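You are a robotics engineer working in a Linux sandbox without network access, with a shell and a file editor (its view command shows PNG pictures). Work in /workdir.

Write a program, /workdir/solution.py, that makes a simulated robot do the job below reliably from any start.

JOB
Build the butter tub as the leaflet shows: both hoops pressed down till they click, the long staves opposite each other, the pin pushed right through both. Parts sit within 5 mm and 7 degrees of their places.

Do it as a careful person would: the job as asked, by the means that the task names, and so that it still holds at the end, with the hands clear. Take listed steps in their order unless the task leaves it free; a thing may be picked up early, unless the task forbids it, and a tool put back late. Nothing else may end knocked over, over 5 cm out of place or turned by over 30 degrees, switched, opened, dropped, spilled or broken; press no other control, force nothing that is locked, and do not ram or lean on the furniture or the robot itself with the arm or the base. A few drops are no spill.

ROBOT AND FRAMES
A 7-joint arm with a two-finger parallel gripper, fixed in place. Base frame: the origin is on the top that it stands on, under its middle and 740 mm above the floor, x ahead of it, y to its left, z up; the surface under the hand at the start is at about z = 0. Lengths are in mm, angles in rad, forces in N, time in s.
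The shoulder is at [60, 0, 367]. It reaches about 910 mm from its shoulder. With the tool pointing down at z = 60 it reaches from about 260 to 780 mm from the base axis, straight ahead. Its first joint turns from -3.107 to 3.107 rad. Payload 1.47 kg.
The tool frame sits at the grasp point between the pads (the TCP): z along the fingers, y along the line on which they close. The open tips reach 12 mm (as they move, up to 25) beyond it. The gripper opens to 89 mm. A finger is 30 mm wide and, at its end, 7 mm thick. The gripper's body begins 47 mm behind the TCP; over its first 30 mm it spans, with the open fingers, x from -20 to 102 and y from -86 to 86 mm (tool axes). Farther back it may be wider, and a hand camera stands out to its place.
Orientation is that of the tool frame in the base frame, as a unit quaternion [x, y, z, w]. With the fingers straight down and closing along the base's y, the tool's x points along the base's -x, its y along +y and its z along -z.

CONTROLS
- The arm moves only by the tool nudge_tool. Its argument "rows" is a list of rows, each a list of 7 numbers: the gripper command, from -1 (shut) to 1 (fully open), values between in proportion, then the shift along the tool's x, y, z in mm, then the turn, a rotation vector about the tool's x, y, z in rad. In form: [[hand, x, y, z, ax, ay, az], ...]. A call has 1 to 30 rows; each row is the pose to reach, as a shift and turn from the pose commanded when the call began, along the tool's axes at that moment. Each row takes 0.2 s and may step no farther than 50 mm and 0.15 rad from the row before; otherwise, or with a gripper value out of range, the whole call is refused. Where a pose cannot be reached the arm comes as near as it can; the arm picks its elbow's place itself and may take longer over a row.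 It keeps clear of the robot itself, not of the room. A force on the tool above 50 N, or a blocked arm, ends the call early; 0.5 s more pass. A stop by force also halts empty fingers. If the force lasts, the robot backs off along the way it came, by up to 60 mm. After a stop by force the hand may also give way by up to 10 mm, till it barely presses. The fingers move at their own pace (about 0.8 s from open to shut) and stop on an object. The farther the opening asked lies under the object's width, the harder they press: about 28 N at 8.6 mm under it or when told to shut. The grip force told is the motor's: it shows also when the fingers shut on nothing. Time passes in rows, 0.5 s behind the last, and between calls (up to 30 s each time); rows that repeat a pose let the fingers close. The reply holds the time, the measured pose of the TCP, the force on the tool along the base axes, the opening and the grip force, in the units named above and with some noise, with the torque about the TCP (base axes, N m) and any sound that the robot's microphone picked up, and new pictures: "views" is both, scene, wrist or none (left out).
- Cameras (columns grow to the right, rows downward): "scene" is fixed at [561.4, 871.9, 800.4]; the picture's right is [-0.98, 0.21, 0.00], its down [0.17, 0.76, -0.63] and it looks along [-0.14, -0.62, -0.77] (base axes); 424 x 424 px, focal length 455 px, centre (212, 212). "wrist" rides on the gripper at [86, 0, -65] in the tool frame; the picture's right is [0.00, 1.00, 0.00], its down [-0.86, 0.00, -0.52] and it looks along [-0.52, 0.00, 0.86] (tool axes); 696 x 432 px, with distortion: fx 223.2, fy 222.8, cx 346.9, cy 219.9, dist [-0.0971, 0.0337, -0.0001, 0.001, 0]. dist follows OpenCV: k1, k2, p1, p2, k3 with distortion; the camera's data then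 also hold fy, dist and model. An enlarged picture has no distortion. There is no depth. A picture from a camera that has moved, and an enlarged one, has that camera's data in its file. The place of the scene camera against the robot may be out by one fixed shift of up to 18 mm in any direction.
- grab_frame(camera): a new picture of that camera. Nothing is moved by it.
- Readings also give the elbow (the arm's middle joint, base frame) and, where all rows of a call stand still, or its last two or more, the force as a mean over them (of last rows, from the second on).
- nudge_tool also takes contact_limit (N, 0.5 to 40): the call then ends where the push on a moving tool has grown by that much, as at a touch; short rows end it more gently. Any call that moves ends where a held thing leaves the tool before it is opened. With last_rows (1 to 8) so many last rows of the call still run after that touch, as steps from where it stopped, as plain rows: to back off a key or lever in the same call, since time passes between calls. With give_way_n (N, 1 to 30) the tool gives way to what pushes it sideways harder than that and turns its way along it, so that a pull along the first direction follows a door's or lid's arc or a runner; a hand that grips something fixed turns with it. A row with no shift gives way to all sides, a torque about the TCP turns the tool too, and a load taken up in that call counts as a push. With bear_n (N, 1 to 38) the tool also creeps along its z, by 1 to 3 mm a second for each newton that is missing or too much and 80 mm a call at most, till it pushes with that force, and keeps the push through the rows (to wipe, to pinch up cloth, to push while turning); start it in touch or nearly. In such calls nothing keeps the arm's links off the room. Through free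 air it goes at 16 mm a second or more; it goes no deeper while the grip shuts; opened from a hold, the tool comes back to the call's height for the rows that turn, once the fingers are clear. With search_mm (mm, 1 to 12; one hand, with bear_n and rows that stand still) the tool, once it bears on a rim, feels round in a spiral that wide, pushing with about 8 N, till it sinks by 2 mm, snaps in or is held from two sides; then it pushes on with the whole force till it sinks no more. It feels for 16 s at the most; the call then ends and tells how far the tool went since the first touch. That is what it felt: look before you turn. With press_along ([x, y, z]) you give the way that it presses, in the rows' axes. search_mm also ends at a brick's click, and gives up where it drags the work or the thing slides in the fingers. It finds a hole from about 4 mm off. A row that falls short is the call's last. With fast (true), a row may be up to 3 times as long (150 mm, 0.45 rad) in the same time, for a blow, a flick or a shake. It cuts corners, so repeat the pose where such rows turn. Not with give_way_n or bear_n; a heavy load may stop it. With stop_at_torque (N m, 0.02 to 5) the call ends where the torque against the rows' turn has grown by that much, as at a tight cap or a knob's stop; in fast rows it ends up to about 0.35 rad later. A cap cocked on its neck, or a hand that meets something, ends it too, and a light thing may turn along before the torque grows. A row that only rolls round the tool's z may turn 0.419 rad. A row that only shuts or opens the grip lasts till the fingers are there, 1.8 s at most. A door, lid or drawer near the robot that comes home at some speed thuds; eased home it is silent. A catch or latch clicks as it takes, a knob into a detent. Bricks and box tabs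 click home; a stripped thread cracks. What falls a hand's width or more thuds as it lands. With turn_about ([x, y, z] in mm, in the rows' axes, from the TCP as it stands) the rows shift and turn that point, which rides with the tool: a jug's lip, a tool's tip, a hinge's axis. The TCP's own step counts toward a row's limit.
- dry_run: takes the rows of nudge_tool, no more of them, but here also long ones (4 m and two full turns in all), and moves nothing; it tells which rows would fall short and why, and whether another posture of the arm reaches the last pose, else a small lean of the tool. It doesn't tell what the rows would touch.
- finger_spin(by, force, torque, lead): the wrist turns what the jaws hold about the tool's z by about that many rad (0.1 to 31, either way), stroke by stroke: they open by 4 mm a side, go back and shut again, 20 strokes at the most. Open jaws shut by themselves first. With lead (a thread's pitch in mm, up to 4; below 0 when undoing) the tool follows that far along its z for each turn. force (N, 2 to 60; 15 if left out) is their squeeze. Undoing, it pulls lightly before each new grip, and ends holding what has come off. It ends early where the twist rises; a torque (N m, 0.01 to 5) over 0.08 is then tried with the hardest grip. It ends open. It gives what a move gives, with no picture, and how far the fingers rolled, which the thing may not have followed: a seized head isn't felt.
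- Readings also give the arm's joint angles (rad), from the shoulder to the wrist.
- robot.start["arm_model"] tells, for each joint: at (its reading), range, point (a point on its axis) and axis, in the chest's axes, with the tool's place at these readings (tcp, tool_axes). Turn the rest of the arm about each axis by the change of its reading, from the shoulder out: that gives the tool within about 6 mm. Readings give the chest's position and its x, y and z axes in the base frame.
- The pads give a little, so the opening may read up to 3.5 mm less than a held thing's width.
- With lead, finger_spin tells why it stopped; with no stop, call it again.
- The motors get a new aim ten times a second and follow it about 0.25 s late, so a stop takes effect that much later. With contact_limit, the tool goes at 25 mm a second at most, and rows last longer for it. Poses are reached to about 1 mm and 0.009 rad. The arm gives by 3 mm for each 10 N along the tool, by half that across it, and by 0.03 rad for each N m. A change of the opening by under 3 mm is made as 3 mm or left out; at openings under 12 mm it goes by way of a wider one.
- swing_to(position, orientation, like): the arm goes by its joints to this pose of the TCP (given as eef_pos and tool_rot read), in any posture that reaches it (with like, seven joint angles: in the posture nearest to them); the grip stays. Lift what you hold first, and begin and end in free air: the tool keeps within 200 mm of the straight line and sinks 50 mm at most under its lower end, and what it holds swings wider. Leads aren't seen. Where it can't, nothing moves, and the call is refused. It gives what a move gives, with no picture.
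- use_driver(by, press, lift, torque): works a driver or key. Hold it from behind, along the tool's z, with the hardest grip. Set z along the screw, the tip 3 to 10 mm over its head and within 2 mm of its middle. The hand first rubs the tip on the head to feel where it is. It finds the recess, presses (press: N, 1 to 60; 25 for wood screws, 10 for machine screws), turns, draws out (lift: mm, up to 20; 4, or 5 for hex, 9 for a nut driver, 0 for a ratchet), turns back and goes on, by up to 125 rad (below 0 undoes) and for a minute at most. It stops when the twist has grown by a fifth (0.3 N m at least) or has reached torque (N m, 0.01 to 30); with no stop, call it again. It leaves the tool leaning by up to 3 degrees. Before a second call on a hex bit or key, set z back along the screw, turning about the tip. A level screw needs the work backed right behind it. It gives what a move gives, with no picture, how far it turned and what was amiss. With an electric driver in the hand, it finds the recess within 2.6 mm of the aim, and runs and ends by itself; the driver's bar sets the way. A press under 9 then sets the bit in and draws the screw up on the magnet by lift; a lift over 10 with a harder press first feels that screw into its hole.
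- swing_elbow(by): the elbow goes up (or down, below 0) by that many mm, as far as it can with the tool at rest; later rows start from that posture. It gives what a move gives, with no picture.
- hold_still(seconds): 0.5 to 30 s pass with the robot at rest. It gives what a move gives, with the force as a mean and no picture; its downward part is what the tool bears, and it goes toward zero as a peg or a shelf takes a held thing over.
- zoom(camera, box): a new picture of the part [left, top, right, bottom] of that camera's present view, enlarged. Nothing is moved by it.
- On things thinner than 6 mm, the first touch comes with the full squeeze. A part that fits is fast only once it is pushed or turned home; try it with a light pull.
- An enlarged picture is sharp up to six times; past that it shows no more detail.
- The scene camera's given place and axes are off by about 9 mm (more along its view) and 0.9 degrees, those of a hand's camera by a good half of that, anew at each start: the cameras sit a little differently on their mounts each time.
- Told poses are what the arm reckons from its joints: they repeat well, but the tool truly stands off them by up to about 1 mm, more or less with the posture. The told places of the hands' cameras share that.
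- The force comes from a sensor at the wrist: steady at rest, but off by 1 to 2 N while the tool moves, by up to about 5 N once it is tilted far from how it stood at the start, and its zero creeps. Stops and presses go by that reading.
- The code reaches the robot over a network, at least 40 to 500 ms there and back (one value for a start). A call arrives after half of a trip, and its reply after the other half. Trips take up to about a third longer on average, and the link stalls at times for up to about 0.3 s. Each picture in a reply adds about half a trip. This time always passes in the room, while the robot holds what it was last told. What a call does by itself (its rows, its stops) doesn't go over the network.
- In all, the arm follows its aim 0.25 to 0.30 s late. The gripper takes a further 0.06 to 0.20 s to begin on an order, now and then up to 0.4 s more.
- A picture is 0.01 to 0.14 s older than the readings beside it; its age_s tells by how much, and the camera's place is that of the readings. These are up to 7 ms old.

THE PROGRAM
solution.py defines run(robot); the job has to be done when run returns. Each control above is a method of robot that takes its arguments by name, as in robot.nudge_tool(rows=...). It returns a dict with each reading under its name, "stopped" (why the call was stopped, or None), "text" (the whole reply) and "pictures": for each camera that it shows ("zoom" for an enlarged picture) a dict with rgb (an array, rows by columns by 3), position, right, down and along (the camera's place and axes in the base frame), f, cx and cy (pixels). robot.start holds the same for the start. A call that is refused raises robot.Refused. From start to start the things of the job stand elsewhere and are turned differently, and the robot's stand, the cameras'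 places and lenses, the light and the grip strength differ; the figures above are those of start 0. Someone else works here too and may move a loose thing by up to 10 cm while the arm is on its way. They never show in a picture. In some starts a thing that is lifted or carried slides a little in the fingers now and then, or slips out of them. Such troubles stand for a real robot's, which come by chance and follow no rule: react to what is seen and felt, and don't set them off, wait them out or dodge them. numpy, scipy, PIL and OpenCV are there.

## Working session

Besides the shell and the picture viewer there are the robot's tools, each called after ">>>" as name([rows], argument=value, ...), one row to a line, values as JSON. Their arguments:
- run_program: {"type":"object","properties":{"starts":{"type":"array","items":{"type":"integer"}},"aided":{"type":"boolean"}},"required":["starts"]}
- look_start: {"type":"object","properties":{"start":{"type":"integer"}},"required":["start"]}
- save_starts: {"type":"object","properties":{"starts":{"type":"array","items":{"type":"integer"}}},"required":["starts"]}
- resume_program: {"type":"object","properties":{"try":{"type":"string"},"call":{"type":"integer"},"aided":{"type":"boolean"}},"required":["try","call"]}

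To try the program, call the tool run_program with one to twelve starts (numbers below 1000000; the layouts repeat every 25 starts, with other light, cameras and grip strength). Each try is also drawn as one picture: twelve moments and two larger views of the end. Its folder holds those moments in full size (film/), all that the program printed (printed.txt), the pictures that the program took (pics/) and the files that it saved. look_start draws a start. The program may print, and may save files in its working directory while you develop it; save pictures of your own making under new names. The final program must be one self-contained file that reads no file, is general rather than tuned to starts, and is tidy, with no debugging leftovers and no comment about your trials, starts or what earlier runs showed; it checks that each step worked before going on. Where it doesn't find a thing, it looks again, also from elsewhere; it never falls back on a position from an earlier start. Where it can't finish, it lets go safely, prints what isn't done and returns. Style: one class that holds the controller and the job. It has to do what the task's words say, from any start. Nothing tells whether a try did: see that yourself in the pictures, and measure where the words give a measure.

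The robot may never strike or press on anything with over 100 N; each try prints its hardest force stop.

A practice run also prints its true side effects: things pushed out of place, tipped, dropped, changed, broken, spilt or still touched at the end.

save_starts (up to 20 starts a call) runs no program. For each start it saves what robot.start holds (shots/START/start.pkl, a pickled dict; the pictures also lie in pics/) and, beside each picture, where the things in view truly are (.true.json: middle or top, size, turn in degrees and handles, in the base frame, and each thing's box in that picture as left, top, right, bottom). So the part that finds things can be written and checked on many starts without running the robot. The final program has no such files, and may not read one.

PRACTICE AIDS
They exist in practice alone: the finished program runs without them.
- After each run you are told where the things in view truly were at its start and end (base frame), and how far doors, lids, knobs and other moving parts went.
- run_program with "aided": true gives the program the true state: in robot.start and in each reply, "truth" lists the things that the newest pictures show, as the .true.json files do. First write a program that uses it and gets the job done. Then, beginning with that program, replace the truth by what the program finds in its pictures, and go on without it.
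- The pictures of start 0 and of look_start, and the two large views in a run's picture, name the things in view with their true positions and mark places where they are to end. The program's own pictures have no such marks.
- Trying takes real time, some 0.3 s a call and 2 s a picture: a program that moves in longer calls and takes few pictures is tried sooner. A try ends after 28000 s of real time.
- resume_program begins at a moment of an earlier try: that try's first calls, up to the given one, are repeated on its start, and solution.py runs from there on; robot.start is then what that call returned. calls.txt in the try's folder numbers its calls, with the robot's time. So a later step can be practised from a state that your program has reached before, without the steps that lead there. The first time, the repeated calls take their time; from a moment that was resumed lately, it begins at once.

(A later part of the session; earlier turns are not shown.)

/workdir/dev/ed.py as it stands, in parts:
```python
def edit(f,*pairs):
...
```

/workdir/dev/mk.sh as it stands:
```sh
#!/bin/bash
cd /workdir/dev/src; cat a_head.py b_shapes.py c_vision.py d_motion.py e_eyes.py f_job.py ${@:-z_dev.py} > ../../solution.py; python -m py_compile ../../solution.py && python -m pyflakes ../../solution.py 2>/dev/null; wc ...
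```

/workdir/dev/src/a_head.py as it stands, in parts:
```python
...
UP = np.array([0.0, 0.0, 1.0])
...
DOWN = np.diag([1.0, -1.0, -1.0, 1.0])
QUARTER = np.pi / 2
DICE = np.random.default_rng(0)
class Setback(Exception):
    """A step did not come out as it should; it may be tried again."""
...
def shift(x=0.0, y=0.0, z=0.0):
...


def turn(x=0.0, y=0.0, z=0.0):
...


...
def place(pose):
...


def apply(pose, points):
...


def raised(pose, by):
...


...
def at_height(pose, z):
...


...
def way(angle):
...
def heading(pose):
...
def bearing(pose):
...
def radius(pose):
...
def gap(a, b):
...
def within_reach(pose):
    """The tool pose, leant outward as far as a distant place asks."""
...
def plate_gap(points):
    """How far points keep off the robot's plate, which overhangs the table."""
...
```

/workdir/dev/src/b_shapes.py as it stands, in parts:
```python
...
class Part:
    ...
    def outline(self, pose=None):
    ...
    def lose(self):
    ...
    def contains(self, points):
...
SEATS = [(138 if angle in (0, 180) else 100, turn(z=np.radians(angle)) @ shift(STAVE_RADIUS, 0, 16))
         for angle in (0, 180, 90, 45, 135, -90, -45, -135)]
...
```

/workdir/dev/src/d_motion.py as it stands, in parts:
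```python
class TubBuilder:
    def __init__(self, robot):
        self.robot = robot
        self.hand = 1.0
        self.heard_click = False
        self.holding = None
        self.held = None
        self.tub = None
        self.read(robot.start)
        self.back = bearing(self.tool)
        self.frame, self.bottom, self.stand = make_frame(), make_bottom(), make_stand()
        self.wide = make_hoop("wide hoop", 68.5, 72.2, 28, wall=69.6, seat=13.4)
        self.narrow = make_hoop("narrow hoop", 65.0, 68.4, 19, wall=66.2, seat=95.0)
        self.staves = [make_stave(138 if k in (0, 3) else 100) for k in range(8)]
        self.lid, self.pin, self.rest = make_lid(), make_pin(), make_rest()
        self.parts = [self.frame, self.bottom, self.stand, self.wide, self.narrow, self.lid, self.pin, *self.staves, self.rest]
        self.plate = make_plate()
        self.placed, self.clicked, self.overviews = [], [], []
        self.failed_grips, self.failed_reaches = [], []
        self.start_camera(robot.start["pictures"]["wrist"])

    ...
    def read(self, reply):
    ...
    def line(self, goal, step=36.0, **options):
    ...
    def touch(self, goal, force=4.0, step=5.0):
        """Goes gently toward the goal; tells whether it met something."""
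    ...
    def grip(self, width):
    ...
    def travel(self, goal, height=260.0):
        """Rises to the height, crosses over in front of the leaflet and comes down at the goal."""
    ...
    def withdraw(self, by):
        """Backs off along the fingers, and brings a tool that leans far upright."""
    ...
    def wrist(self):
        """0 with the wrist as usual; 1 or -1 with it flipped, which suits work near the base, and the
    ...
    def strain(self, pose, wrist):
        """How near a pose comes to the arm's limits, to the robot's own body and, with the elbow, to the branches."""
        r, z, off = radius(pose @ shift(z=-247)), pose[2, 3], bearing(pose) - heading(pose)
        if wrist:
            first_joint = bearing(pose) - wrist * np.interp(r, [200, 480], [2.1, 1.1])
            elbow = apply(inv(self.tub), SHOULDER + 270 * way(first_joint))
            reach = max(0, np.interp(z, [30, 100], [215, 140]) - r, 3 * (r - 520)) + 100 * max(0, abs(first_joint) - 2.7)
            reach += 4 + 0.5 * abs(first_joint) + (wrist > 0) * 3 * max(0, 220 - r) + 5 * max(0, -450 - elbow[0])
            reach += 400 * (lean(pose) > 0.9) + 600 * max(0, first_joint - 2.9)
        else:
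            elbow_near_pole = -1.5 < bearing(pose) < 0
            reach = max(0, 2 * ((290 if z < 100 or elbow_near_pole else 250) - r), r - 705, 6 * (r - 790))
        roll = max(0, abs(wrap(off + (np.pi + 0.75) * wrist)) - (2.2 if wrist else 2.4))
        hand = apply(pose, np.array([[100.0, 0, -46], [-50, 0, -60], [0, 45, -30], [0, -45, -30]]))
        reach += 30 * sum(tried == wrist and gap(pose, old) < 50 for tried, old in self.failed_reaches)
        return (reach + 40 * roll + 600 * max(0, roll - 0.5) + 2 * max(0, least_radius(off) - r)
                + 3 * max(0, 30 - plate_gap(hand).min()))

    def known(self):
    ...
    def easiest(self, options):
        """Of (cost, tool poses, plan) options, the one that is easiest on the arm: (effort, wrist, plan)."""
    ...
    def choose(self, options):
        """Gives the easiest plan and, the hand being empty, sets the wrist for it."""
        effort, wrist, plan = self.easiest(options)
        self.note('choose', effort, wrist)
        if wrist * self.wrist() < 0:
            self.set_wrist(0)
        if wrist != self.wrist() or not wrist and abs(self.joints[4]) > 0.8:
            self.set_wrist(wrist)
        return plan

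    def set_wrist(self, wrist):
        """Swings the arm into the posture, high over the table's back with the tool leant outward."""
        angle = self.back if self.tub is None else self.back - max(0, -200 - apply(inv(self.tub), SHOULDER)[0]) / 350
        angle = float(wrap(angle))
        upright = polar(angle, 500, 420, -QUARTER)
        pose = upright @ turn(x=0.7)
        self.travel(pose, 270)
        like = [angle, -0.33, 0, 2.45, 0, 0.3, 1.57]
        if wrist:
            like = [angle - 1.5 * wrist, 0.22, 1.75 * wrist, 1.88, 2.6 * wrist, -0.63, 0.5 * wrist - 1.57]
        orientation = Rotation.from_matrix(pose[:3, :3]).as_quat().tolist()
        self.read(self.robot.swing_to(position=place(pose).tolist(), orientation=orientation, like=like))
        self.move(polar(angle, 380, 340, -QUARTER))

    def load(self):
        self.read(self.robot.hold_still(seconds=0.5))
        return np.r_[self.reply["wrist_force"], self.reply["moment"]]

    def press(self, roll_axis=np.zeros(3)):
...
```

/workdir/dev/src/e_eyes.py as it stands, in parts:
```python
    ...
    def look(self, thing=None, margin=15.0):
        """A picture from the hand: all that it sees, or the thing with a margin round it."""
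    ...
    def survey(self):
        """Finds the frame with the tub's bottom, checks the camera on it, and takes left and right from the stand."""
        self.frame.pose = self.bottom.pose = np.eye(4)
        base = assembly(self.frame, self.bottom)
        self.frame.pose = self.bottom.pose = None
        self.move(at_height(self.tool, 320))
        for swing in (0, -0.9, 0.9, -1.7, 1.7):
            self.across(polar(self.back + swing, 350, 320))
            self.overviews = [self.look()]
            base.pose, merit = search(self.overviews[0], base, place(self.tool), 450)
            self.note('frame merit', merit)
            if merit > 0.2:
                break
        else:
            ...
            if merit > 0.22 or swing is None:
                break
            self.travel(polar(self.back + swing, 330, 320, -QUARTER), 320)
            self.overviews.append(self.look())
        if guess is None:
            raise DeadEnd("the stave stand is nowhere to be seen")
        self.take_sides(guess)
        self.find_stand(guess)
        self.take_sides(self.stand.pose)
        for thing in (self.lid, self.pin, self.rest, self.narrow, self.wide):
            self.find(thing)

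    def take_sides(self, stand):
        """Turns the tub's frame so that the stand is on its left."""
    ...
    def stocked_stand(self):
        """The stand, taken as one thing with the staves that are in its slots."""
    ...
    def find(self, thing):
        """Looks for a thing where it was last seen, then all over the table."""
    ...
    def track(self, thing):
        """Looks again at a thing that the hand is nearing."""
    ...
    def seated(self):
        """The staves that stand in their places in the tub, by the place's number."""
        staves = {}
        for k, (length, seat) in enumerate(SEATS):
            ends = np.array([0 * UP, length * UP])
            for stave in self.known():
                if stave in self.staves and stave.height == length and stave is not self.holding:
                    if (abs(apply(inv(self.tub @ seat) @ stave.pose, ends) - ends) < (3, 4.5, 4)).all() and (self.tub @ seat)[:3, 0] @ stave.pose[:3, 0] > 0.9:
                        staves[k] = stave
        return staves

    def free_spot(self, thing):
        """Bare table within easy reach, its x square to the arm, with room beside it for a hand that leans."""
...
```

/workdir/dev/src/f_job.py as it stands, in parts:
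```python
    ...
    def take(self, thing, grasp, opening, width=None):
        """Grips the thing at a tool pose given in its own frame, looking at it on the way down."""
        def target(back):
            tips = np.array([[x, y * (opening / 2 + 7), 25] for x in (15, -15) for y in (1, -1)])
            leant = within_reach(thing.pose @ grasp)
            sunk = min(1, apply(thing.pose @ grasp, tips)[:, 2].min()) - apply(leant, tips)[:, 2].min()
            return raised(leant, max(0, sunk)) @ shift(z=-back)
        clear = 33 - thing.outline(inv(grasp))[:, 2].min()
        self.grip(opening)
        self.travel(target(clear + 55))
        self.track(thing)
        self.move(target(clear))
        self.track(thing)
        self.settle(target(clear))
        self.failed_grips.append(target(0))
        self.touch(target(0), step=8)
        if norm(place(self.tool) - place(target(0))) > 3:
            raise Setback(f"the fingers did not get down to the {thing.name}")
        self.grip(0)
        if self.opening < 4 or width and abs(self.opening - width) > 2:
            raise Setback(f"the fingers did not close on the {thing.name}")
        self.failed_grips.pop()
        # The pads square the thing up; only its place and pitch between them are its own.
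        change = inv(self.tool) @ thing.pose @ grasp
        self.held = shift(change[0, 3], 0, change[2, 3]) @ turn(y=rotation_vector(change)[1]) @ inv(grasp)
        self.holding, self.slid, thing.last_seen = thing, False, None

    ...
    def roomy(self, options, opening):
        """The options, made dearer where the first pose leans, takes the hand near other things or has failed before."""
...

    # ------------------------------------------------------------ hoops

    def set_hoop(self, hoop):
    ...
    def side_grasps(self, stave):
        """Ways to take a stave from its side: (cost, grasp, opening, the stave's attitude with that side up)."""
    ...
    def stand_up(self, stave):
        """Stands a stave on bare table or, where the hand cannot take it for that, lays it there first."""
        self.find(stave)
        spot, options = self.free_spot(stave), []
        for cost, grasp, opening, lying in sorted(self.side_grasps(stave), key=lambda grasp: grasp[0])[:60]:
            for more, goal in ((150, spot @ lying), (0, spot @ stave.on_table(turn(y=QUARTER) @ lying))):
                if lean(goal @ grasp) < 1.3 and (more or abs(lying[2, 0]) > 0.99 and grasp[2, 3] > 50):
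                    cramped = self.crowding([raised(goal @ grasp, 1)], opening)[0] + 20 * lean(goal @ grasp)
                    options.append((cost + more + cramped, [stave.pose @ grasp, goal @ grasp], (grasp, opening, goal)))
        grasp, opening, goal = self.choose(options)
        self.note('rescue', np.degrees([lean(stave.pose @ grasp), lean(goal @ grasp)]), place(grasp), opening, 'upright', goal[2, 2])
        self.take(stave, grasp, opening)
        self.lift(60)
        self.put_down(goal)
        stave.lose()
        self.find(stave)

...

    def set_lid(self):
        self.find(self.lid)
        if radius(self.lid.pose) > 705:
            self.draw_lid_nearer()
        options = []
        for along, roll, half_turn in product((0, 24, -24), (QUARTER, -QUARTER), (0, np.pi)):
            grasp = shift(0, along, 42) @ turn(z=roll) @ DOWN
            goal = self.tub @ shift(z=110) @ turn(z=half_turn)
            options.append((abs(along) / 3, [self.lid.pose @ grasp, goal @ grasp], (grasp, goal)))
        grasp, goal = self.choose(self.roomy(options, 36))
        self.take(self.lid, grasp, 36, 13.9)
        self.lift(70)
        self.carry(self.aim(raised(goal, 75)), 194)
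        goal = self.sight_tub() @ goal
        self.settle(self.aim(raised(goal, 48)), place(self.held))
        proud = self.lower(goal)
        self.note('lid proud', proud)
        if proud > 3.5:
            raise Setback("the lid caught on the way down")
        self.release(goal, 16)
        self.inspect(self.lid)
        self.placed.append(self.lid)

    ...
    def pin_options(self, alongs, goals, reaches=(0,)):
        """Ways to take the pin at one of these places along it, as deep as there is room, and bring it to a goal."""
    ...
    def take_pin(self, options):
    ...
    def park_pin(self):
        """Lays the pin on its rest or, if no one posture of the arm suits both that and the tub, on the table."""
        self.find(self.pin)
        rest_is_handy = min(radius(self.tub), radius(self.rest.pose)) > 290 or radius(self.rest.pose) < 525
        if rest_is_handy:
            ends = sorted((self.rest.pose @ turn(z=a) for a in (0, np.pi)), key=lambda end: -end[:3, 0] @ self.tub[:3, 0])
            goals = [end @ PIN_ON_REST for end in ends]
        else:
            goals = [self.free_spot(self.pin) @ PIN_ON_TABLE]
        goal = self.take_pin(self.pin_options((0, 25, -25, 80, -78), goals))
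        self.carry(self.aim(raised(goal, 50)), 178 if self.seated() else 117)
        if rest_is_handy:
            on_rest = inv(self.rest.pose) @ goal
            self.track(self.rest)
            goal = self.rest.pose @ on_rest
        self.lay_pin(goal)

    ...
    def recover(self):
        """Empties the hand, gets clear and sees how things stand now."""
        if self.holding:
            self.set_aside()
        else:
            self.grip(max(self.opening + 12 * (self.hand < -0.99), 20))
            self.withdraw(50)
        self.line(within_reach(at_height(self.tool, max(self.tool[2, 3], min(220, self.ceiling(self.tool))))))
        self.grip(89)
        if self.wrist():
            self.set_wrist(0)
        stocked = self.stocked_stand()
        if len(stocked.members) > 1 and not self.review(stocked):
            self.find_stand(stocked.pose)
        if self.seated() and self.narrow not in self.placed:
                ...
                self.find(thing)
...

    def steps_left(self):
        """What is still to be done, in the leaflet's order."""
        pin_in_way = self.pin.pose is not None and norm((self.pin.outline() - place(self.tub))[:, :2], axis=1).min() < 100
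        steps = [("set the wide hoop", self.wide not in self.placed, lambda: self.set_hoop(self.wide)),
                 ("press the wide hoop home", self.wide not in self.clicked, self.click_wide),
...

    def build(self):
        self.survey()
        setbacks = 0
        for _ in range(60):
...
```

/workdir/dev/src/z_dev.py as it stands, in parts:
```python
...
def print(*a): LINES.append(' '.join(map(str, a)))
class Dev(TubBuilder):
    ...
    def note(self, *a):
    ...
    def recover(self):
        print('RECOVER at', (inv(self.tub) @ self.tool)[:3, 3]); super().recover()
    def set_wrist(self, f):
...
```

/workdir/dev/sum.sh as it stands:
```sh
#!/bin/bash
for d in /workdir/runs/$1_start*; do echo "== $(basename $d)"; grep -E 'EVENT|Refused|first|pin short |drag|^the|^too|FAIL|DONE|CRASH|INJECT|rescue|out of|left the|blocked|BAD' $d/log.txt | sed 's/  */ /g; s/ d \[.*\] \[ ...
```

```bash
cd /workdir/dev; cat > /tmp/e.py <<'E'
import sys; sys.path.insert(0,'/workdir/dev')
from ed import edit
edit('f_job.py',
 ("    # ------------------------------------------------------------ hoops\n",'''    def drag(self, thing, start, pull):
        """Slides a thing over the table under the shut fingertips, which meet it at this pose of the tool."""
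        self.grip(0)
        self.travel(within_reach(start) @ shift(z=-60))
        self.track(thing)
        self.touch(within_reach(start) @ shift(z=6), 3)
        if norm(place(self.tool) - place(start)) > 12:
            raise Setback(f"the fingertips did not get down to the {thing.name}")
        self.line(shift(*pull) @ self.tool, 6, bear_n=7, press_along=(-self.tool[2, :3]).tolist())
        self.note('drag', pull, self.reply['wrist_force'])
        self.withdraw(60)
        thing.pose = shift(*pull) @ thing.pose

    def drag_clear(self, thing, trouble):
        """Drags a hemmed-in thing into the open, if that is less trouble than a grip; tells whether it did."""
        points, others = thing.outline(), [part for part in self.known() if part is not thing]
        middle = shift(*points.mean(0))
        trouble += 150 * sum(gap(old, middle) < 80 for old in self.failed_grips)
        if trouble < 150 or points[:, 2].min() > 4 or points[:, 2].max() > 60:
            return False
        rims = cKDTree(np.vstack([part.outline() for part in others])[:, :2])

        def hindrance(pull):
            path = points + np.linspace(0.1, 1, 10)[:, None, None] * pull
            rubbed = sum(part.contains(apply(inv(part.pose), path + UP)).sum() for part in others)
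            room = min(rims.query(path[-1, :, :2])[0].min(), plate_gap(path[-1]).min() - 30)
            y = apply(inv(self.tub), path[-1])[:, 1]
            return rubbed + 4 * max(0, 25 - room) + max(0, y.max() - 150, -320 - y.min()) + norm(pull) / 10
        pulls = sorted((length * way(a) for length in (30, 60, 100, 150) for a in np.arange(24) * np.pi / 12), key=hindrance)
        top = at_height(middle, points[norm(points - place(middle), axis=1) < 35, 2].max())
        starts = [top @ turn(z=roll) @ DOWN @ turn(*tilt) @ shift(z=-24.5) for roll in np.arange(8) * np.pi / 4
                  for tilt in ((0, 0), (0.35, 0), (-0.35, 0))]
        options = []
        for pull in pulls[:3]:
            ends = [raised(shift(*pull) @ start, 8) for start in starts]
            options += [(hindrance(pull) + crowding + DICE.uniform(10), [start, end], (start, pull))
                        for start, end, crowding in zip(starts, ends, self.crowding(ends, 0))]
        options = self.roomy(options, 0)
        if self.easiest(options)[0] > trouble:
            return False
        self.drag(thing, *self.choose(options))
        self.failed_grips.clear()
        thing.lose()
        self.find(thing)
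        return True

    # ------------------------------------------------------------ hoops
'''),
 ("        self.grip(0)\n        self.travel(within_reach(raised(start, 50)))","    def set_lid",'''        self.drag(self.lid, start, way(bearing(start)) * (680 - radius(self.lid.pose)))
        self.find(self.lid)

'''),
 ('''        spot, options = self.free_spot(stave), []
        for cost, grasp, opening, lying in sorted(self.side_grasps(stave), key=lambda grasp: grasp[0])[:60]:
''','''        grasps = sorted(self.side_grasps(stave), key=lambda grasp: grasp[0])[:60]
        if self.drag_clear(stave, grasps[0][0]):
            return
        spot, options = self.free_spot(stave), []
        for cost, grasp, opening, lying in grasps:
'''),
 ('''        goal = self.take_pin(self.pin_options((0, 25, -25, 80, -78), goals))
''','''        alongs = 0, 25, -25, 80, -78
        self.drag_clear(self.pin, min(option[0] for option in self.pin_options(alongs, goals)))
        goal = self.take_pin(self.pin_options(alongs, goals))
'''),
 ('''        stocked = self.stocked_stand()
        if len(stocked.members) > 1 and''','''        if not self.surveyed:
            return
        stocked = self.stocked_stand()
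        if len(stocked.members) > 1 and'''),
 ('''        pin_in_way = self.pin.pose is not None and norm''','''        pin_in_way = self.pin.pose is not None and norm'''),
 ('''        steps = [("set the wide hoop"''','''        steps = [("find the parts", not self.surveyed, self.survey),
                 ("set the wide hoop"'''),
 ("        self.survey()\n        setbacks = 0","        setbacks = 0"))
edit('e_eyes.py',
 ("        self.take_sides(self.stand.pose)\n","        self.take_sides(self.stand.pose)\n        self.surveyed = True\n"),
 ("        self.frame.pose = self.bottom.pose = None\n","        self.frame.pose = self.bottom.pose = self.tub = None\n"),
 ('''        staves = {}
        for k, (length, seat) in enumerate(SEATS):
''','''        staves = {}
        for k, (length, seat) in enumerate(SEATS if self.surveyed else ()):
'''))
edit('d_motion.py',
 ("        self.tub = None\n","        self.tub = None\n        self.surveyed = False\n"),
 ("not wrist and abs(self.joints[4]) > 0.8:","not wrist and (abs(self.joints[4]) > 0.8 or abs(self.joints[2]) > 1.6):"),
 ('''        self.read(self.robot.swing_to(position=place(pose).tolist(), orientation=orientation, like=like))
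''','''        try:
            self.read(self.robot.swing_to(position=place(pose).tolist(), orientation=orientation, like=like))
        except self.robot.Refused:
            self.note('swing refused', self.joints)
            if wrist != self.wrist():
                raise
'''),
 ("+ 3 * max(0, 30 - plate_gap(hand).min()))","+ np.interp(plate_gap(hand).min(), [-20, 26, 32], [190, 40, 0]))"))
E
python /tmp/e.py && ./mk.sh; grep -n "tub is None" src/[a-f]_*.py | grep -v eyes0; grep -n 'def resume' -r . | head -1; grep -n -E 'rescue|RECOVER' ../runs/064_start401/log.txt | cut -c1-80; awk '$2>1066 && $2<1075' ../runs/064_start401/calls.txt
```

```text
1673 ../../solution.py
src/d_motion.py:111:        return own if self.tub is None else min(own, np.interp((inv(self.tub) @ pose)[0, 3], [-480, -410], [170, 340]))
src/d_motion.py:115:        if self.tub is None or pose[2, 3] > 300:
src/d_motion.py:200:        angle = self.back if self.tub is None else self.back - max(0, -200 - apply(inv(self.tub), SHOULDER)[0]) / 350
82:RECOVER at [-142.3  141.4  268.5]
184:RECOVER at [-52.3 -51.7 279.4]
209:  [140 t844] rescue [17.5 72.8] [16.9  0.  61.5] 64.42 upright 1.0
216:RECOVER at [-195.    10.8  212. ]
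233:  [153 t925] rescue [16.5 72.8] [-18.6  -0.   61.5] 64.42 upright 1.0
251:RECOVER at [ 13.3  30.8 278.9]
268:  [176 t1071] rescue [17.6 17.2] [-18.6  -0.   18.5] 64.42 upright 0.0
272:RECOVER at [ 57.8 126.9  31.7]
286:  [183 t1124] rescue [40.5 40.1] [-19.6  -0.   40.8] 64.42 upright 0.0
290:RECOVER at [ 40.8 126.   33.1]
304:  [190 t1170] rescue [17.6 17.2] [-18.6  -0.   18.5] 64.42 upright 0.0
308:RECOVER at [ 56.4 127.1  31.4]
322:  [197 t1209] rescue [40.5 40.1] [-19.6  -0.   40.8] 64.42 upright 0.0
326:RECOVER at [ 40.9 125.7  33.7]
340:  [204 t1250] rescue [17.6 17.2] [-18.6  -0.   18.5] 64.42 upright 0.0
669 1068.2 s nudge_tool
670 1068.3 s zoom
671 1071.0 s nudge_tool
672 1071.1 s zoom
```

```bash
cd /workdir/dev; cat > resume.py <<'E'
"""resume.py RUNDIR LOOKINDEX placed clicked -> src/z_resume.py; prints the call to resume from"""
import sys,pickle,numpy as np
run,k=sys.argv[1],int(sys.argv[2]); placed=sys.argv[3].split(',') if len(sys.argv)>3 and sys.argv[3] else []; clicked=sys.argv[4].split(',') if len(sys.argv)>4 and sys.argv[4] else []
e=pickle.load(open(f'/workdir/runs/{run}/log.pkl','rb'))['log'][k]
L=lambda a: None if a is None else np.asarray(a).tolist()
open('/workdir/dev/src/z_resume.py','w').write(f'''
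class Resumed(Dev):
    def __init__(self, robot):
        class R:
            start = robot.grab_frame(camera='wrist')
            def __getattr__(s, n): return getattr(robot, n)
        R.start = dict(robot.hold_still(seconds=0.5), pictures=R.start['pictures'])
        super().__init__(R())
        A = lambda a: None if a is None else np.array(a)
        for part, pose in zip(self.parts, {[L(p) for p in e['poses']]}): part.pose = A(pose)
        mount = A({L(e['mount'])}); self.camera = self.camera @ inv(self.mount) @ mount; self.mount = mount
        self.tub = A({L(e['tub'])}); self.back = heading(self.tub) + QUARTER; self.surveyed = True
        self.placed = [getattr(self, n) for n in {placed}]; self.clicked = [getattr(self, n) for n in {clicked}]
        for part in self.parts:
            if part.pose is None: part.last_seen = self.tool
        self.hand = self.opening / 44.4 - 1; self.overviews = [self.look()]
        self.recover()
Dev = Resumed
''')
calls=[l.split() for l in open(f'/workdir/runs/{run}/calls.txt')]
print(e['kind'],e['clock'],min((c for c in calls if c[3]=='zoom'),key=lambda c:abs(float(c[1])-e['clock'])))
E
sed -i "s/print('RECOVER at', (inv(self.tub) @ self.tool)\[:3, 3\])/print('RECOVER at', (inv(self.tub if self.tub is not None else np.eye(4)) @ self.tool)[:3, 3])/" src/z_dev.py
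python resume.py 064_start401 176 wide wide; ./mk.sh z_dev.py z_resume.py
```

```text
still_there 1071.0 ['672', '1071.1', 's', 'zoom']
1691 ../../solution.py
```

>>> resume_program(try="064_start401", call=672, aided=true)

```text
start 401: the program ran to its end; ended at 1146 s after 53 calls; force stops 0; side effects: none; picture: runs/065_start401/film.png
truly, at the start (base frame, mm): long stave middle [397.0, 580.0, 77.0], turned -86.0 degrees; short stave middle [308.0, 573.0, 58.0], turned -86.0 degrees; short stave middle [312.0, 504.0, 58.0], turned -86.0 degrees; short stave middle [317.0, 434.0, 58.0], turned -86.0 degrees; long stave middle [411.0, 370.0, 77.0], turned -86.0 degrees; short stave middle [322.0, 364.0, 58.0], turned -86.0 degrees; short stave middle [402.0, 510.0, 58.0], turned -86.0 degrees; short stave middle [407.0, 440.0, 58.0], turned -86.0 degrees; tub lid middle [168.0, 701.0, 17.0], turned -1.0 degrees; locking pin middle [405.0, -37.0, 22.0], turned -77.0 degrees; wide hoop middle [272.0, 54.0, 14.0], turned -85.0 degrees; narrow hoop middle [205.0, -139.0, 10.0], turned -61.0 degrees; tub bottom middle [270.0, 230.0, 15.0], turned -90.0 degrees; stave stand middle [359.0, 472.0, 11.0], turned -86.0 degrees; tub leaflet middle [565.0, 291.0, 133.0], turned -92.0 degrees
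truly, at the end (base frame, mm): long stave middle [270.0, 289.0, 85.0], turned -179.0 degrees; short stave middle [395.0, 206.0, 7.0], turned -176.0 degrees; short stave middle [228.0, 188.0, 66.0], turned -45.0 degrees; short stave middle [211.0, 230.0, 66.0], turned -90.0 degrees; long stave middle [270.0, 171.0, 85.0], turned 0.0 degrees; short stave middle [311.0, 271.0, 66.0], turned 135.0 degrees; short stave middle [329.0, 230.0, 66.0], turned 88.0 degrees; short stave middle [311.0, 188.0, 66.0], turned 46.0 degrees; tub lid middle [168.0, 701.0, 17.0], turned -1.0 degrees; locking pin middle [405.0, -36.0, 22.0], turned -78.0 degrees; wide hoop middle [270.0, 230.0, 26.0], turned -86.0 degrees; narrow hoop middle [205.0, -139.0, 10.0], turned -61.0 degrees; tub leaflet middle [565.0, 291.0, 133.0], turned -92.0 degrees; tub bottom middle [270.0, 230.0, 15.0], turned -90.0 degrees; pin rest middle [405.0, -33.0, 12.0], turned -77.0 degrees; stave stand middle [359.0, 472.0, 11.0], turned -86.0 degrees
['CRASH Traceback (most recent call last):\n  File "solution.py']
```

```bash
cd /workdir; tail -32 runs/065_start401/log.txt | cut -c1-200
```

```text
  [7 t1123] choose 1.07 0
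  [10 t1134] review long stave d [-1.  -0.2  0.2] [-0.2  0.3 -0.4] 0.62 err [-0.3 -0.7  0.8] tilt 1/0
  [10 t1134] review long stave d [ 0.5 -0.3  0.4] [ 0.  -0.1 -0. ] 0.62 err [-0.3  0.7  1.2] tilt 0/0
  [10 t1134] review short stave d [1.  2.3 1.4] [ 0.9 -0.6  0.4] 0.65 err [-0.4 -0.8  1. ] tilt 1/0
  [10 t1134] review short stave d [-0.6  0.2  0.5] [-0.1  0.2  0.4] 0.72 err [-0.7  0.   0.6] tilt 0/0
  [10 t1134] review short stave d [-0.  -0.2  0.6] [-0.2  0.2 -0.5] 0.59 err [-0.1 -0.2  0. ] tilt 0/0
  [10 t1134] review short stave d [-0.2 -0.4  0.7] [-0.1 -0.1 -0. ] 0.67 err [ 1.1 -0.5  1.1] tilt 0/0
  [10 t1134] review short stave d [-0.8  1.1  1. ] [0.8 0.  0.5] 0.62 err [0.5 0.4 1.4] tilt 1/0
  [10 t1134] choose 2.17 0
  [11 t1145] still short stave d [0.  0.6 0.2] [ 0.3 -0.  -0. ] 0.76 err [0.3 0.8 0. ] tilt 90/90
  [12 t1145] still short stave d [-0.   0.1 -0.4] [-0.1  0.   0. ] 0.77 err [ 0.3  1.  -0.4] tilt 90/90
CRASH Traceback (most recent call last):
  File "solution.py", line 1668, in run
    try: b.build(); print('DONE', b.reply['clock'])
         ~~~~~~~^^
  File "solution.py", line 1620, in build
    self.steps_left()[0][1]()
    ~~~~~~~~~~~~~~~~~~~~~~~^^
  File "solution.py", line 1368, in fill_ring
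    return self.stand_up(stave)
           ~~~~~~~~~~~~~^^^^^^^
  File "solution.py", line 1401, in stand_up
    if self.drag_clear(stave, grasps[0][0]):
       ~~~~~~~~~~~~~~~^^^^^^^^^^^^^^^^^^^^^
  File "solution.py", line 1264, in drag_clear
    options += [(hindrance(pull) + crowding + DICE.uniform(10), [start, end], (start, pull))
                                              ~~~~~~~~~~~~^^^^
  File "numpy/random/_generator.pyx", line 1098, in numpy.random._generator.Generator.uniform
  File "numpy/random/_common.pyx", line 635, in numpy.random._common.cont
  File "numpy/random/_common.pyx", line 433, in numpy.random._common.check_constraint
ValueError: high - low < 0
```

```bash
cd /workdir/dev; sed -i 's/DICE.uniform(10)/DICE.uniform(0, 10)/' src/f_job.py; ./mk.sh z_dev.py z_resume.py
```

```text
1691 ../../solution.py
```

>>> resume_program(try="064_start401", call=672, aided=true)

```text
start 401: the program ran to its end; ended at 1608 s after 360 calls; force stops 0; side effects: none; picture: runs/066_start401/film.png
truly, at the start (base frame, mm): long stave middle [397.0, 580.0, 77.0], turned -86.0 degrees; short stave middle [308.0, 573.0, 58.0], turned -86.0 degrees; short stave middle [312.0, 504.0, 58.0], turned -86.0 degrees; short stave middle [317.0, 434.0, 58.0], turned -86.0 degrees; long stave middle [411.0, 370.0, 77.0], turned -86.0 degrees; short stave middle [322.0, 364.0, 58.0], turned -86.0 degrees; short stave middle [402.0, 510.0, 58.0], turned -86.0 degrees; short stave middle [407.0, 440.0, 58.0], turned -86.0 degrees; tub lid middle [168.0, 701.0, 17.0], turned -1.0 degrees; locking pin middle [405.0, -37.0, 22.0], turned -77.0 degrees; wide hoop middle [272.0, 54.0, 14.0], turned -85.0 degrees; narrow hoop middle [205.0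, -139.0, 10.0], turned -61.0 degrees; tub bottom middle [270.0, 230.0, 15.0], turned -90.0 degrees; stave stand middle [359.0, 472.0, 11.0], turned -86.0 degrees; tub leaflet middle [565.0, 291.0, 133.0], turned -92.0 degrees
truly, at the end (base frame, mm): long stave middle [271.0, 289.0, 85.0], turned 179.0 degrees; short stave middle [229.0, 271.0, 66.0], turned -135.0 degrees; short stave middle [229.0, 188.0, 66.0], turned -46.0 degrees; short stave middle [211.0, 230.0, 66.0], turned -90.0 degrees; long stave middle [270.0, 170.0, 85.0], turned 0.0 degrees; short stave middle [312.0, 271.0, 66.0], turned 134.0 degrees; short stave middle [329.0, 229.0, 66.0], turned 89.0 degrees; short stave middle [311.0, 189.0, 66.0], turned 44.0 degrees; tub lid middle [270.0, 230.0, 127.0], turned -91.0 degrees; locking pin middle [270.0, 230.0, 131.0], turned -91.0 degrees; wide hoop middle [270.0, 230.0, 26.0], turned -86.0 degrees; narrow hoop middle [270.0, 230.0, 104.0], turned -31.0 degrees; tub bottom middle [270.0, 230.0, 15.0], turned -90.0 degrees; pin rest middle [405.0, -33.0, 12.0], turned -77.0 degrees; tub leaflet middle [565.0, 291.0, 133.0], turned -92.0 degrees; stave stand middle [359.0, 472.0, 11.0], turned -86.0 degrees
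['DONE 1608.2']
```

```bash
cd /workdir; dev/sum.sh 066 140; grep -E -A12 'drag' runs/066_start401/log.txt | head -30| cut -c1-150; dev/mk.sh
```

```text
== 066_start401
 [5 t1099] rescue [17.6 17.2] [-18.6 -0. 18.5] 64.42 upright 0.0|the fingers did not get down to the short stave| [13 t1167] drag [ 26. -15. 0.] [-2.3, 2.2, 7.3]| [20 t1202] rescue [16.5 72.8] [-18.6 -0. 61.5] 64.42 upright 1.0| [24 t1243] hold short stave 0.65 0.53 0.65 err [ 0.8 1.1 -3.6] tilt 0/1 BAD|EVENT slide short stave [-1.8 1.1 4.1] -0.0| [60 t1518] drag [ -3. -29.6 -0. ] [0.5, 3.4, 6.3]| [73 t1606] pin short -0.05 [1.0, 0.5, -0.2]| [74 t1608] inspect locking pin 0.67 err [1.5 0.6 3.9] tilt 1/0 BAD|DONE 1608.2|
  [13 t1167] drag [ 26. -15.   0.] [-2.3, 2.2, 7.3]
  [13 t1168] choose 0.98 0
  [16 t1180] hunt short stave 0.66
  [16 t1180] choose 3.42 0
  [19 t1202] closer short stave 0.81
  [19 t1202] fallen short stave d [ 86.9 152.1   4.8] [ 125.3    4.7 -126.9] 0.81 err [ 0.6  0.9 -0.4] tilt 89/90
  [20 t1202] still short stave d [-0.  0. -0.] [-0.1 -0.   0. ] 0.75 err [ 0.6  1.  -0.4] tilt 89/90
  [20 t1202] spot [440.  80.] 6.18 357.92
  [20 t1202] choose 69.38 0
  [20 t1202] rescue [16.5 72.8] [-18.6  -0.   61.5] 64.42 upright 1.0
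  [21 t1222] track short stave d [ 0.  -0.5 -0.1] [-0. -0.  0.] 0.69 err [ 0.6  0.5 -0.6] tilt 89/90
  [22 t1223] track short stave d [ 0.  -0.3  0. ] [-0.1 -0.   0. ] 0.7 err [ 0.6  0.4 -0.6] tilt 89/90
  [23 t1231] hold short stave d [ 0.  -1.3 -0.4] [-0.9  0.2  0. ] 0.57 0.57 0.61 err [-1.8  1.1 -0.6] tilt 90/90
--
  [60 t1518] drag [ -3.  -29.6  -0. ] [0.5, 3.4, 6.3]
  [61 t1520] still tub lid d [-1.1  3.1  0. ] [0.  0.  1.2] 0.74 err [-0.  -1.2 -0. ] tilt 0/0
  [61 t1520] choose 0.0 0
  [62 t1524] track tub lid d [-0.1  0.3  0. ] [ 0.   0.  -0.1] 0.72 err [-0.1 -0.9 -0. ] tilt 0/0
  [63 t1526] track tub lid d [-0.1 -0.2  0. ] [ 0.  0. -0.] 0.78 err [-0.2 -1.1 -0. ] tilt 0/0
  [64 t1533] hold tub lid d [ 0.1  0.  -0.1] [ 0.2 -0.1 -0. ] 0.77 0.77 0.78 err [ 0.1 -1.2 -1.4] tilt 0/0
  [65 t1539] hold tub lid d [-0.  -0.1  0. ] [ 0.1 -0.   0. ] 0.75 0.75 0.75 err [ 0.4 -0.9  0.7] tilt 0/0
  [66 t1539] tub [ 0.3 -0.4] 0.51
  [66 t1547] lid proud 0.44
  [67 t1549] inspect tub lid d [-0.4 -0.1  0. ] [-0.   0.1 -0.1] 0.76 err [ 0.3 -1.5  0. ] tilt 0/0
  [68 t1549] ear long stave d [ 0.3 -1.2  0. ] [-0.1 -0.  -1. ] 0.69 err [0.  0.5 1.3] tilt 0/0
  [68 t1549] ear long stave d [-0.1  0.3  0. ] [ 0.  -0.1  0.2] 0.59 err [-1.6 -0.4  1. ] tilt 0/0
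  [68 t1549] choose 2.46 0
1673 ../../solution.py
```

>>> run_program(starts=[402,407,409,410,411,412,413,414], aided=true)

```text
start 402: the program ran to its end; ended at 1294 s after 760 calls; force stops 0; side effects: none; picture: runs/067_start402/film.png
truly, at the start (base frame, mm): long stave middle [707.0, 227.0, 77.0], turned -135.0 degrees; short stave middle [643.0, 290.0, 58.0], turned -135.0 degrees; short stave middle [594.0, 241.0, 58.0], turned -135.0 degrees; short stave middle [544.0, 191.0, 58.0], turned -135.0 degrees; long stave middle [559.0, 78.0, 77.0], turned -135.0 degrees; short stave middle [495.0, 141.0, 58.0], turned -135.0 degrees; short stave middle [658.0, 177.0, 58.0], turned -135.0 degrees; short stave middle [608.0, 128.0, 58.0], turned -135.0 degrees; tub lid middle [706.0, 436.0, 17.0], turned -38.0 degrees; locking pin middle [399.0, -272.0, 22.0], turned -126.0 degrees; wide hoop middle [244.0, -140.0, 14.0], turned -131.0 degrees; narrow hoop middle [58.0, -247.0, 10.0], turned -113.0 degrees; stave stand middle [601.0, 184.0, 11.0], turned -135.0 degrees
truly, at the end (base frame, mm): long stave middle [433.0, 49.0, 85.0], turned 134.0 degrees; short stave middle [392.0, 66.0, 66.0], turned -180.0 degrees; short stave middle [331.0, 8.0, 66.0], turned -90.0 degrees; short stave middle [349.0, 49.0, 66.0], turned -136.0 degrees; long stave middle [348.0, -34.0, 85.0], turned -46.0 degrees; short stave middle [450.0, 7.0, 66.0], turned 90.0 degrees; short stave middle [431.0, -36.0, 66.0], turned 45.0 degrees; short stave middle [389.0, -51.0, 66.0], turned -2.0 degrees; tub lid middle [392.0, 9.0, 127.0], turned 45.0 degrees; locking pin middle [392.0, 8.0, 131.0], turned -137.0 degrees; wide hoop middle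 [390.0, 7.0, 26.0], turned -102.0 degrees; narrow hoop middle [390.0, 7.0, 104.0], turned -84.0 degrees; tub bottom middle [390.0, 7.0, 15.0], turned -135.0 degrees; pin rest middle [401.0, -270.0, 12.0], turned -126.0 degrees; tub leaflet middle [686.0, -99.0, 133.0], turned -134.0 degrees; stave stand middle [601.0, 184.0, 11.0], turned -135.0 degrees
['DONE 1293.5']

start 407: the program ran to its end; ended at 995 s after 685 calls; force stops 0; side effects: none; picture: runs/067_start407/film.png
truly, at the start (base frame, mm): long stave middle [655.0, 44.0, 77.0], turned -141.0 degrees; short stave middle [598.0, 114.0, 58.0], turned -141.0 degrees; short stave middle [544.0, 70.0, 58.0], turned -141.0 degrees; short stave middle [490.0, 26.0, 58.0], turned -141.0 degrees; long stave middle [492.0, -88.0, 77.0], turned -141.0 degrees; short stave middle [436.0, -19.0, 58.0], turned -141.0 degrees; short stave middle [601.0, 0.0, 58.0], turned -141.0 degrees; short stave middle [547.0, -44.0, 58.0], turned -141.0 degrees; tub lid middle [573.0, 316.0, 17.0], turned -168.0 degrees; locking pin middle [252.0, -356.0, 22.0], turned -107.0 degrees; wide hoop middle [153.0, -215.0, 14.0], turned -135.0 degrees; narrow hoop middle [-53.0, -309.0, 10.0], turned -131.0 degrees; stave stand middle [545.0, 13.0, 11.0], turned -141.0 degrees; tub bottom middle [283.0, -99.0, 15.0], turned -135.0 degrees; tub leaflet middle [593.0, -226.0, 133.0], turned -133.0 degrees
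truly, at the end (base frame, mm): long stave middle [326.0, -57.0, 85.0], turned 134.0 degrees; short stave middle [283.0, -158.0, 66.0], turned 0.0 degrees; short stave middle [224.0, -99.0, 66.0], turned -90.0 degrees; long stave middle [241.0, -141.0, 85.0], turned -45.0 degrees; short stave middle [284.0, -40.0, 66.0], turned -180.0 degrees; short stave middle [325.0, -141.0, 66.0], turned 45.0 degrees; short stave middle [242.0, -56.0, 66.0], turned -136.0 degrees; tub lid middle [284.0, -99.0, 127.0], turned 45.0 degrees; locking pin middle [282.0, -99.0, 131.0], turned -135.0 degrees; wide hoop middle [283.0, -99.0, 26.0], turned -105.0 degrees; narrow hoop middle [283.0, -99.0, 104.0], turned -99.0 degrees; tub bottom middle [283.0, -99.0, 15.0], turned -135.0 degrees; pin rest middle [254.0, -352.0, 12.0], turned -106.0 degrees; tub leaflet middle [593.0, -226.0, 133.0], turned -133.0 degrees; stave stand middle [545.0, 13.0, 11.0], turned -141.0 degrees
['DONE 994.5']

start 409: the program ran to its end; ended at 967 s after 660 calls; force stops 0; side effects: none; picture: runs/067_start409/film.png
truly, at the start (base frame, mm): long stave middle [436.0, 203.0, 77.0], turned -105.0 degrees; short stave middle [349.0, 226.0, 58.0], turned -105.0 degrees; short stave middle [331.0, 158.0, 58.0], turned -105.0 degrees; short stave middle [313.0, 91.0, 58.0], turned -105.0 degrees; long stave middle [381.0, 0.0, 77.0], turned -105.0 degrees; short stave middle [294.0, 23.0, 58.0], turned -105.0 degrees; short stave middle [418.0, 135.0, 58.0], turned -105.0 degrees; short stave middle [400.0, 67.0, 58.0], turned -105.0 degrees; tub lid middle [142.0, 386.0, 17.0], turned -10.0 degrees; locking pin middle [485.0, -459.0, 7.0], turned 112.0 degrees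; wide hoop middle [200.0, -365.0, 14.0], turned -102.0 degrees; narrow hoop middle [217.0, -562.0, 10.0], turned -87.0 degrees; tub leaflet middle [579.0, -100.0, 133.0], turned -90.0 degrees; stave stand middle [365.0, 113.0, 11.0], turned -105.0 degrees; tub bottom middle [270.0, -170.0, 15.0], turned -90.0 degrees
truly, at the end (base frame, mm): long stave middle [270.0, -230.0, 85.0], turned 0.0 degrees; short stave middle [211.0, -171.0, 66.0], turned -90.0 degrees; short stave middle [313.0, -212.0, 66.0], turned 44.0 degrees; long stave middle [270.0, -111.0, 85.0], turned 180.0 degrees; short stave middle [229.0, -212.0, 66.0], turned -45.0 degrees; tub lid middle [270.0, -170.0, 127.0], turned 90.0 degrees; locking pin middle [270.0, -170.0, 131.0], turned -90.0 degrees; wide hoop middle [271.0, -170.0, 26.0], turned -72.0 degrees; narrow hoop middle [271.0, -170.0, 104.0], turned -56.0 degrees; tub bottom middle [271.0, -170.0, 15.0], turned -90.0 degrees; pin rest middle [391.0, -391.0, 12.0], turned -90.0 degrees; tub leaflet middle [579.0, -100.0, 133.0], turned -90.0 degrees; stave stand middle [365.0, 113.0, 11.0], turned -105.0 degrees
['DONE 966.5']

start 410: the program ran to its end; ended at 1002 s after 692 calls; force stops 0; side effects: none; picture: runs/067_start410/film.png
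truly, at the start (base frame, mm): long stave middle [306.0, 323.0, 77.0], turned -90.0 degrees; short stave middle [216.0, 324.0, 58.0], turned -90.0 degrees; short stave middle [215.0, 254.0, 58.0], turned -90.0 degrees; short stave middle [215.0, 184.0, 58.0], turned -90.0 degrees; long stave middle [304.0, 113.0, 77.0], turned -90.0 degrees; short stave middle [215.0, 114.0, 58.0], turned -90.0 degrees; short stave middle [305.0, 253.0, 58.0], turned -90.0 degrees; short stave middle [305.0, 183.0, 58.0], turned -90.0 degrees; tub lid middle [285.0, 489.0, 17.0], turned 68.0 degrees; locking pin middle [462.0, -257.0, 22.0], turned -53.0 degrees; wide hoop middle [182.0, -260.0, 14.0], turned -85.0 degrees; narrow hoop middle [191.0, -462.0, 10.0], turned -95.0 degrees; pin rest middle [460.0, -255.0, 12.0], turned -53.0 degrees; tub leaflet middle [548.0, 74.0, 133.0], turned -93.0 degrees; tub bottom middle [270.0, -70.0, 15.0], turned -90.0 degrees; juniper billet middle [590.0, -450.0, 28.0], turned -92.0 degrees
truly, at the end (base frame, mm): long stave middle [270.0, -129.0, 85.0], turned -1.0 degrees; short stave middle [228.0, -112.0, 66.0], turned -46.0 degrees; short stave middle [228.0, -28.0, 66.0], turned -135.0 degrees; long stave middle [271.0, -10.0, 85.0], turned 180.0 degrees; short stave middle [312.0, -113.0, 66.0], turned 44.0 degrees; short stave middle [210.0, -70.0, 66.0], turned -90.0 degrees; tub lid middle [271.0, -71.0, 127.0], turned -90.0 degrees; locking pin middle [271.0, -69.0, 131.0], turned -90.0 degrees; wide hoop middle [270.0, -70.0, 26.0], turned -56.0 degrees; narrow hoop middle [270.0, -70.0, 104.0], turned -65.0 degrees; tub bottom middle [270.0, -70.0, 15.0], turned -90.0 degrees; pin rest middle [461.0, -256.0, 12.0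], turned -52.0 degrees; tub leaflet middle [548.0, 74.0, 133.0], turned -93.0 degrees; stave stand middle [260.0, 219.0, 11.0], turned -90.0 degrees
['DONE 1001.8']

start 411: the program ran to its end; ended at 1032 s after 769 calls; force stops 0; side effects: none; picture: runs/067_start411/film.png
truly, at the start (base frame, mm): long stave middle [611.0, -315.0, 77.0], turned 178.0 degrees; short stave middle [614.0, -225.0, 58.0], turned 178.0 degrees; short stave middle [544.0, -222.0, 58.0], turned 178.0 degrees; short stave middle [474.0, -220.0, 58.0], turned 178.0 degrees; long stave middle [401.0, -308.0, 77.0], turned 178.0 degrees; short stave middle [404.0, -218.0, 58.0], turned 178.0 degrees; short stave middle [541.0, -312.0, 58.0], turned 178.0 degrees; short stave middle [471.0, -310.0, 58.0], turned 178.0 degrees; tub lid middle [691.0, -57.0, 17.0], turned 99.0 degrees; locking pin middle [35.0, -372.0, 22.0], turned -177.0 degrees; wide hoop middle [40.0, -239.0, 14.0], turned 155.0 degrees; narrow hoop middle [-177.0, -233.0, 10.0], turned 166.0 degrees; tub leaflet middle [296.0, -538.0, 133.0], turned 176.0 degrees; pin rest middle [38.0, -372.0, 12.0], turned -177.0 degrees; tub bottom middle [230.0, -270.0, 15.0], turned 180.0 degrees
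truly, at the end (base frame, mm): long stave middle [290.0, -271.0, 85.0], turned 90.0 degrees; short stave middle [272.0, -230.0, 66.0], turned 135.0 degrees; short stave middle [189.0, -230.0, 66.0], turned -135.0 degrees; long stave middle [173.0, -272.0, 85.0], turned -89.0 degrees; short stave middle [230.0, -211.0, 66.0], turned -179.0 degrees; short stave middle [232.0, -331.0, 66.0], turned 1.0 degrees; short stave middle [190.0, -315.0, 66.0], turned -43.0 degrees; tub lid middle [232.0, -272.0, 127.0], turned 1.0 degrees; locking pin middle [230.0, -271.0, 131.0], turned -178.0 degrees; wide hoop middle [231.0, -271.0, 26.0], turned -173.0 degrees; narrow hoop middle [231.0, -271.0, 104.0], turned -168.0 degrees; tub bottom middle [231.0, -271.0, 15.0], turned -179.0 degrees; pin rest middle [38.0, -372.0, 12.0], turned -177.0 degrees; tub leaflet middle [296.0, -538.0, 133.0], turned 176.0 degrees; stave stand middle [507.0, -266.0, 11.0], turned 178.0 degrees
['DONE 1032.1']

start 412: the program ran to its end; ended at 1011 s after 676 calls; force stops 0; side effects: none; picture: runs/067_start412/film.png
truly, at the start (base frame, mm): long stave middle [485.0, 234.0, 77.0], turned -119.0 degrees; short stave middle [407.0, 278.0, 58.0], turned -119.0 degrees; short stave middle [373.0, 217.0, 58.0], turned -119.0 degrees; short stave middle [339.0, 155.0, 58.0], turned -119.0 degrees; long stave middle [383.0, 51.0, 77.0], turned -119.0 degrees; short stave middle [305.0, 94.0, 58.0], turned -119.0 degrees; short stave middle [451.0, 173.0, 58.0], turned -119.0 degrees; short stave middle [417.0, 112.0, 58.0], turned -119.0 degrees; tub lid middle [674.0, 119.0, 17.0], turned 154.0 degrees; locking pin middle [201.0, -348.0, 22.0], turned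 -130.0 degrees; wide hoop middle [129.0, -233.0, 14.0], turned -138.0 degrees; stave stand middle [395.0, 164.0, 11.0], turned -119.0 degrees
truly, at the end (base frame, mm): long stave middle [242.0, -140.0, 85.0], turned -45.0 degrees; short stave middle [241.0, -57.0, 66.0], turned -135.0 degrees; short stave middle [283.0, -40.0, 66.0], turned -180.0 degrees; short stave middle [224.0, -99.0, 66.0], turned -90.0 degrees; long stave middle [325.0, -57.0, 85.0], turned 135.0 degrees; short stave middle [282.0, -159.0, 66.0], turned -1.0 degrees; short stave middle [342.0, -99.0, 66.0], turned 90.0 degrees; tub lid middle [284.0, -98.0, 127.0], turned 45.0 degrees; locking pin middle [282.0, -98.0, 131.0], turned -135.0 degrees; wide hoop middle [283.0, -100.0, 26.0], turned -108.0 degrees; narrow hoop middle [283.0, -100.0, 104.0], turned -110.0 degrees; tub bottom middle [283.0, -100.0, 15.0], turned -135.0 degrees; pin rest middle [204.0, -346.0, 12.0], turned -130.0 degrees; tub leaflet middle [482.0, -297.0, 133.0], turned -133.0 degrees; stave stand middle [395.0, 164.0, 11.0], turned -119.0 degrees
['DONE 1010.5']

start 413: the program ran to its end; ended at 1164 s after 730 calls; force stops 0; side effects: none; picture: runs/067_start413/film.png
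truly, at the start (base frame, mm): long stave middle [319.0, 496.0, 77.0], turned -78.0 degrees; short stave middle [231.0, 478.0, 58.0], turned -78.0 degrees; short stave middle [245.0, 410.0, 58.0], turned -78.0 degrees; short stave middle [259.0, 341.0, 58.0], turned -78.0 degrees; long stave middle [361.0, 291.0, 77.0], turned -78.0 degrees; short stave middle [273.0, 273.0, 58.0], turned -78.0 degrees; short stave middle [333.0, 428.0, 58.0], turned -78.0 degrees; short stave middle [347.0, 359.0, 58.0], turned -78.0 degrees; tub lid middle [150.0, 625.0, 17.0], turned 9.0 degrees; locking pin middle [357.0, -90.0, 22.0], turned -99.0 degrees; wide hoop middle [206.0, -46.0, 14.0], turned -99.0 degrees; narrow hoop middle [157.0, -268.0, 10.0], turned -59.0 degrees; stave stand middle [295.0, 385.0, 11.0], turned -78.0 degrees
truly, at the end (base frame, mm): long stave middle [271.0, 189.0, 85.0], turned 180.0 degrees; short stave middle [229.0, 172.0, 66.0], turned -136.0 degrees; short stave middle [312.0, 171.0, 66.0], turned 135.0 degrees; short stave middle [330.0, 130.0, 66.0], turned 90.0 degrees; long stave middle [271.0, 71.0, 85.0], turned 0.0 degrees; short stave middle [312.0, 89.0, 66.0], turned 45.0 degrees; short stave middle [211.0, 130.0, 66.0], turned -91.0 degrees; short stave middle [229.0, 89.0, 66.0], turned -46.0 degrees; tub lid middle [270.0, 130.0, 127.0], turned -90.0 degrees; locking pin middle [271.0, 130.0, 131.0], turned -90.0 degrees; wide hoop middle [270.0, 129.0, 26.0], turned -38.0 degrees; narrow hoop middle [270.0, 129.0, 104.0], turned -29.0 degrees; tub bottom middle [270.0, 129.0, 15.0], turned -90.0 degrees; pin rest middle [358.0, -87.0, 12.0], turned -99.0 degrees; tub leaflet middle [564.0, 236.0, 133.0], turned -90.0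 degrees; stave stand middle [295.0, 385.0, 11.0], turned -78.0 degrees
['DONE 1163.9']

start 414: the program ran to its end; ended at 1108 s after 732 calls; force stops 0; side effects: none; picture: runs/067_start414/film.png
truly, at the start (base frame, mm): long stave middle [692.0, 90.0, 77.0], turned -139.0 degrees; short stave middle [633.0, 157.0, 58.0], turned -139.0 degrees; short stave middle [580.0, 111.0, 58.0], turned -139.0 degrees; short stave middle [527.0, 66.0, 58.0], turned -139.0 degrees; long stave middle [533.0, -48.0, 77.0], turned -139.0 degrees; short stave middle [474.0, 20.0, 58.0], turned -139.0 degrees; short stave middle [639.0, 44.0, 58.0], turned -139.0 degrees; short stave middle [586.0, -2.0, 58.0], turned -139.0 degrees; tub lid middle [688.0, 350.0, 17.0], turned -101.0 degrees; locking pin middle [316.0, -234.0, 22.0], turned -140.0 degrees; wide hoop middle [167.0, -180.0, 14.0], turned -117.0 degrees; narrow hoop middle [8.0, -299.0, 10.0], turned -149.0 degrees
truly, at the end (base frame, mm): long stave middle [361.0, -22.0, 85.0], turned 135.0 degrees; short stave middle [378.0, -63.0, 66.0], turned 90.0 degrees; short stave middle [277.0, -20.0, 66.0], turned -136.0 degrees; long stave middle [277.0, -105.0, 85.0], turned -45.0 degrees; short stave middle [260.0, -63.0, 66.0], turned -90.0 degrees; short stave middle [319.0, -122.0, 66.0], turned 0.0 degrees; short stave middle [319.0, -5.0, 66.0], turned 179.0 degrees; tub lid middle [320.0, -63.0, 127.0], turned 45.0 degrees; locking pin middle [320.0, -63.0, 131.0], turned -135.0 degrees; wide hoop middle [318.0, -64.0, 26.0], turned -88.0 degrees; narrow hoop middle [318.0, -64.0, 104.0], turned -120.0 degrees; tub bottom middle [318.0, -64.0, 15.0], turned -135.0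 degrees; pin rest middle [319.0, -232.0, 12.0], turned -140.0 degrees; tub leaflet middle [597.0, -208.0, 133.0], turned -134.0 degrees; stave stand middle [583.0, 55.0, 11.0], turned -139.0 degrees
['DONE 1107.9']
```

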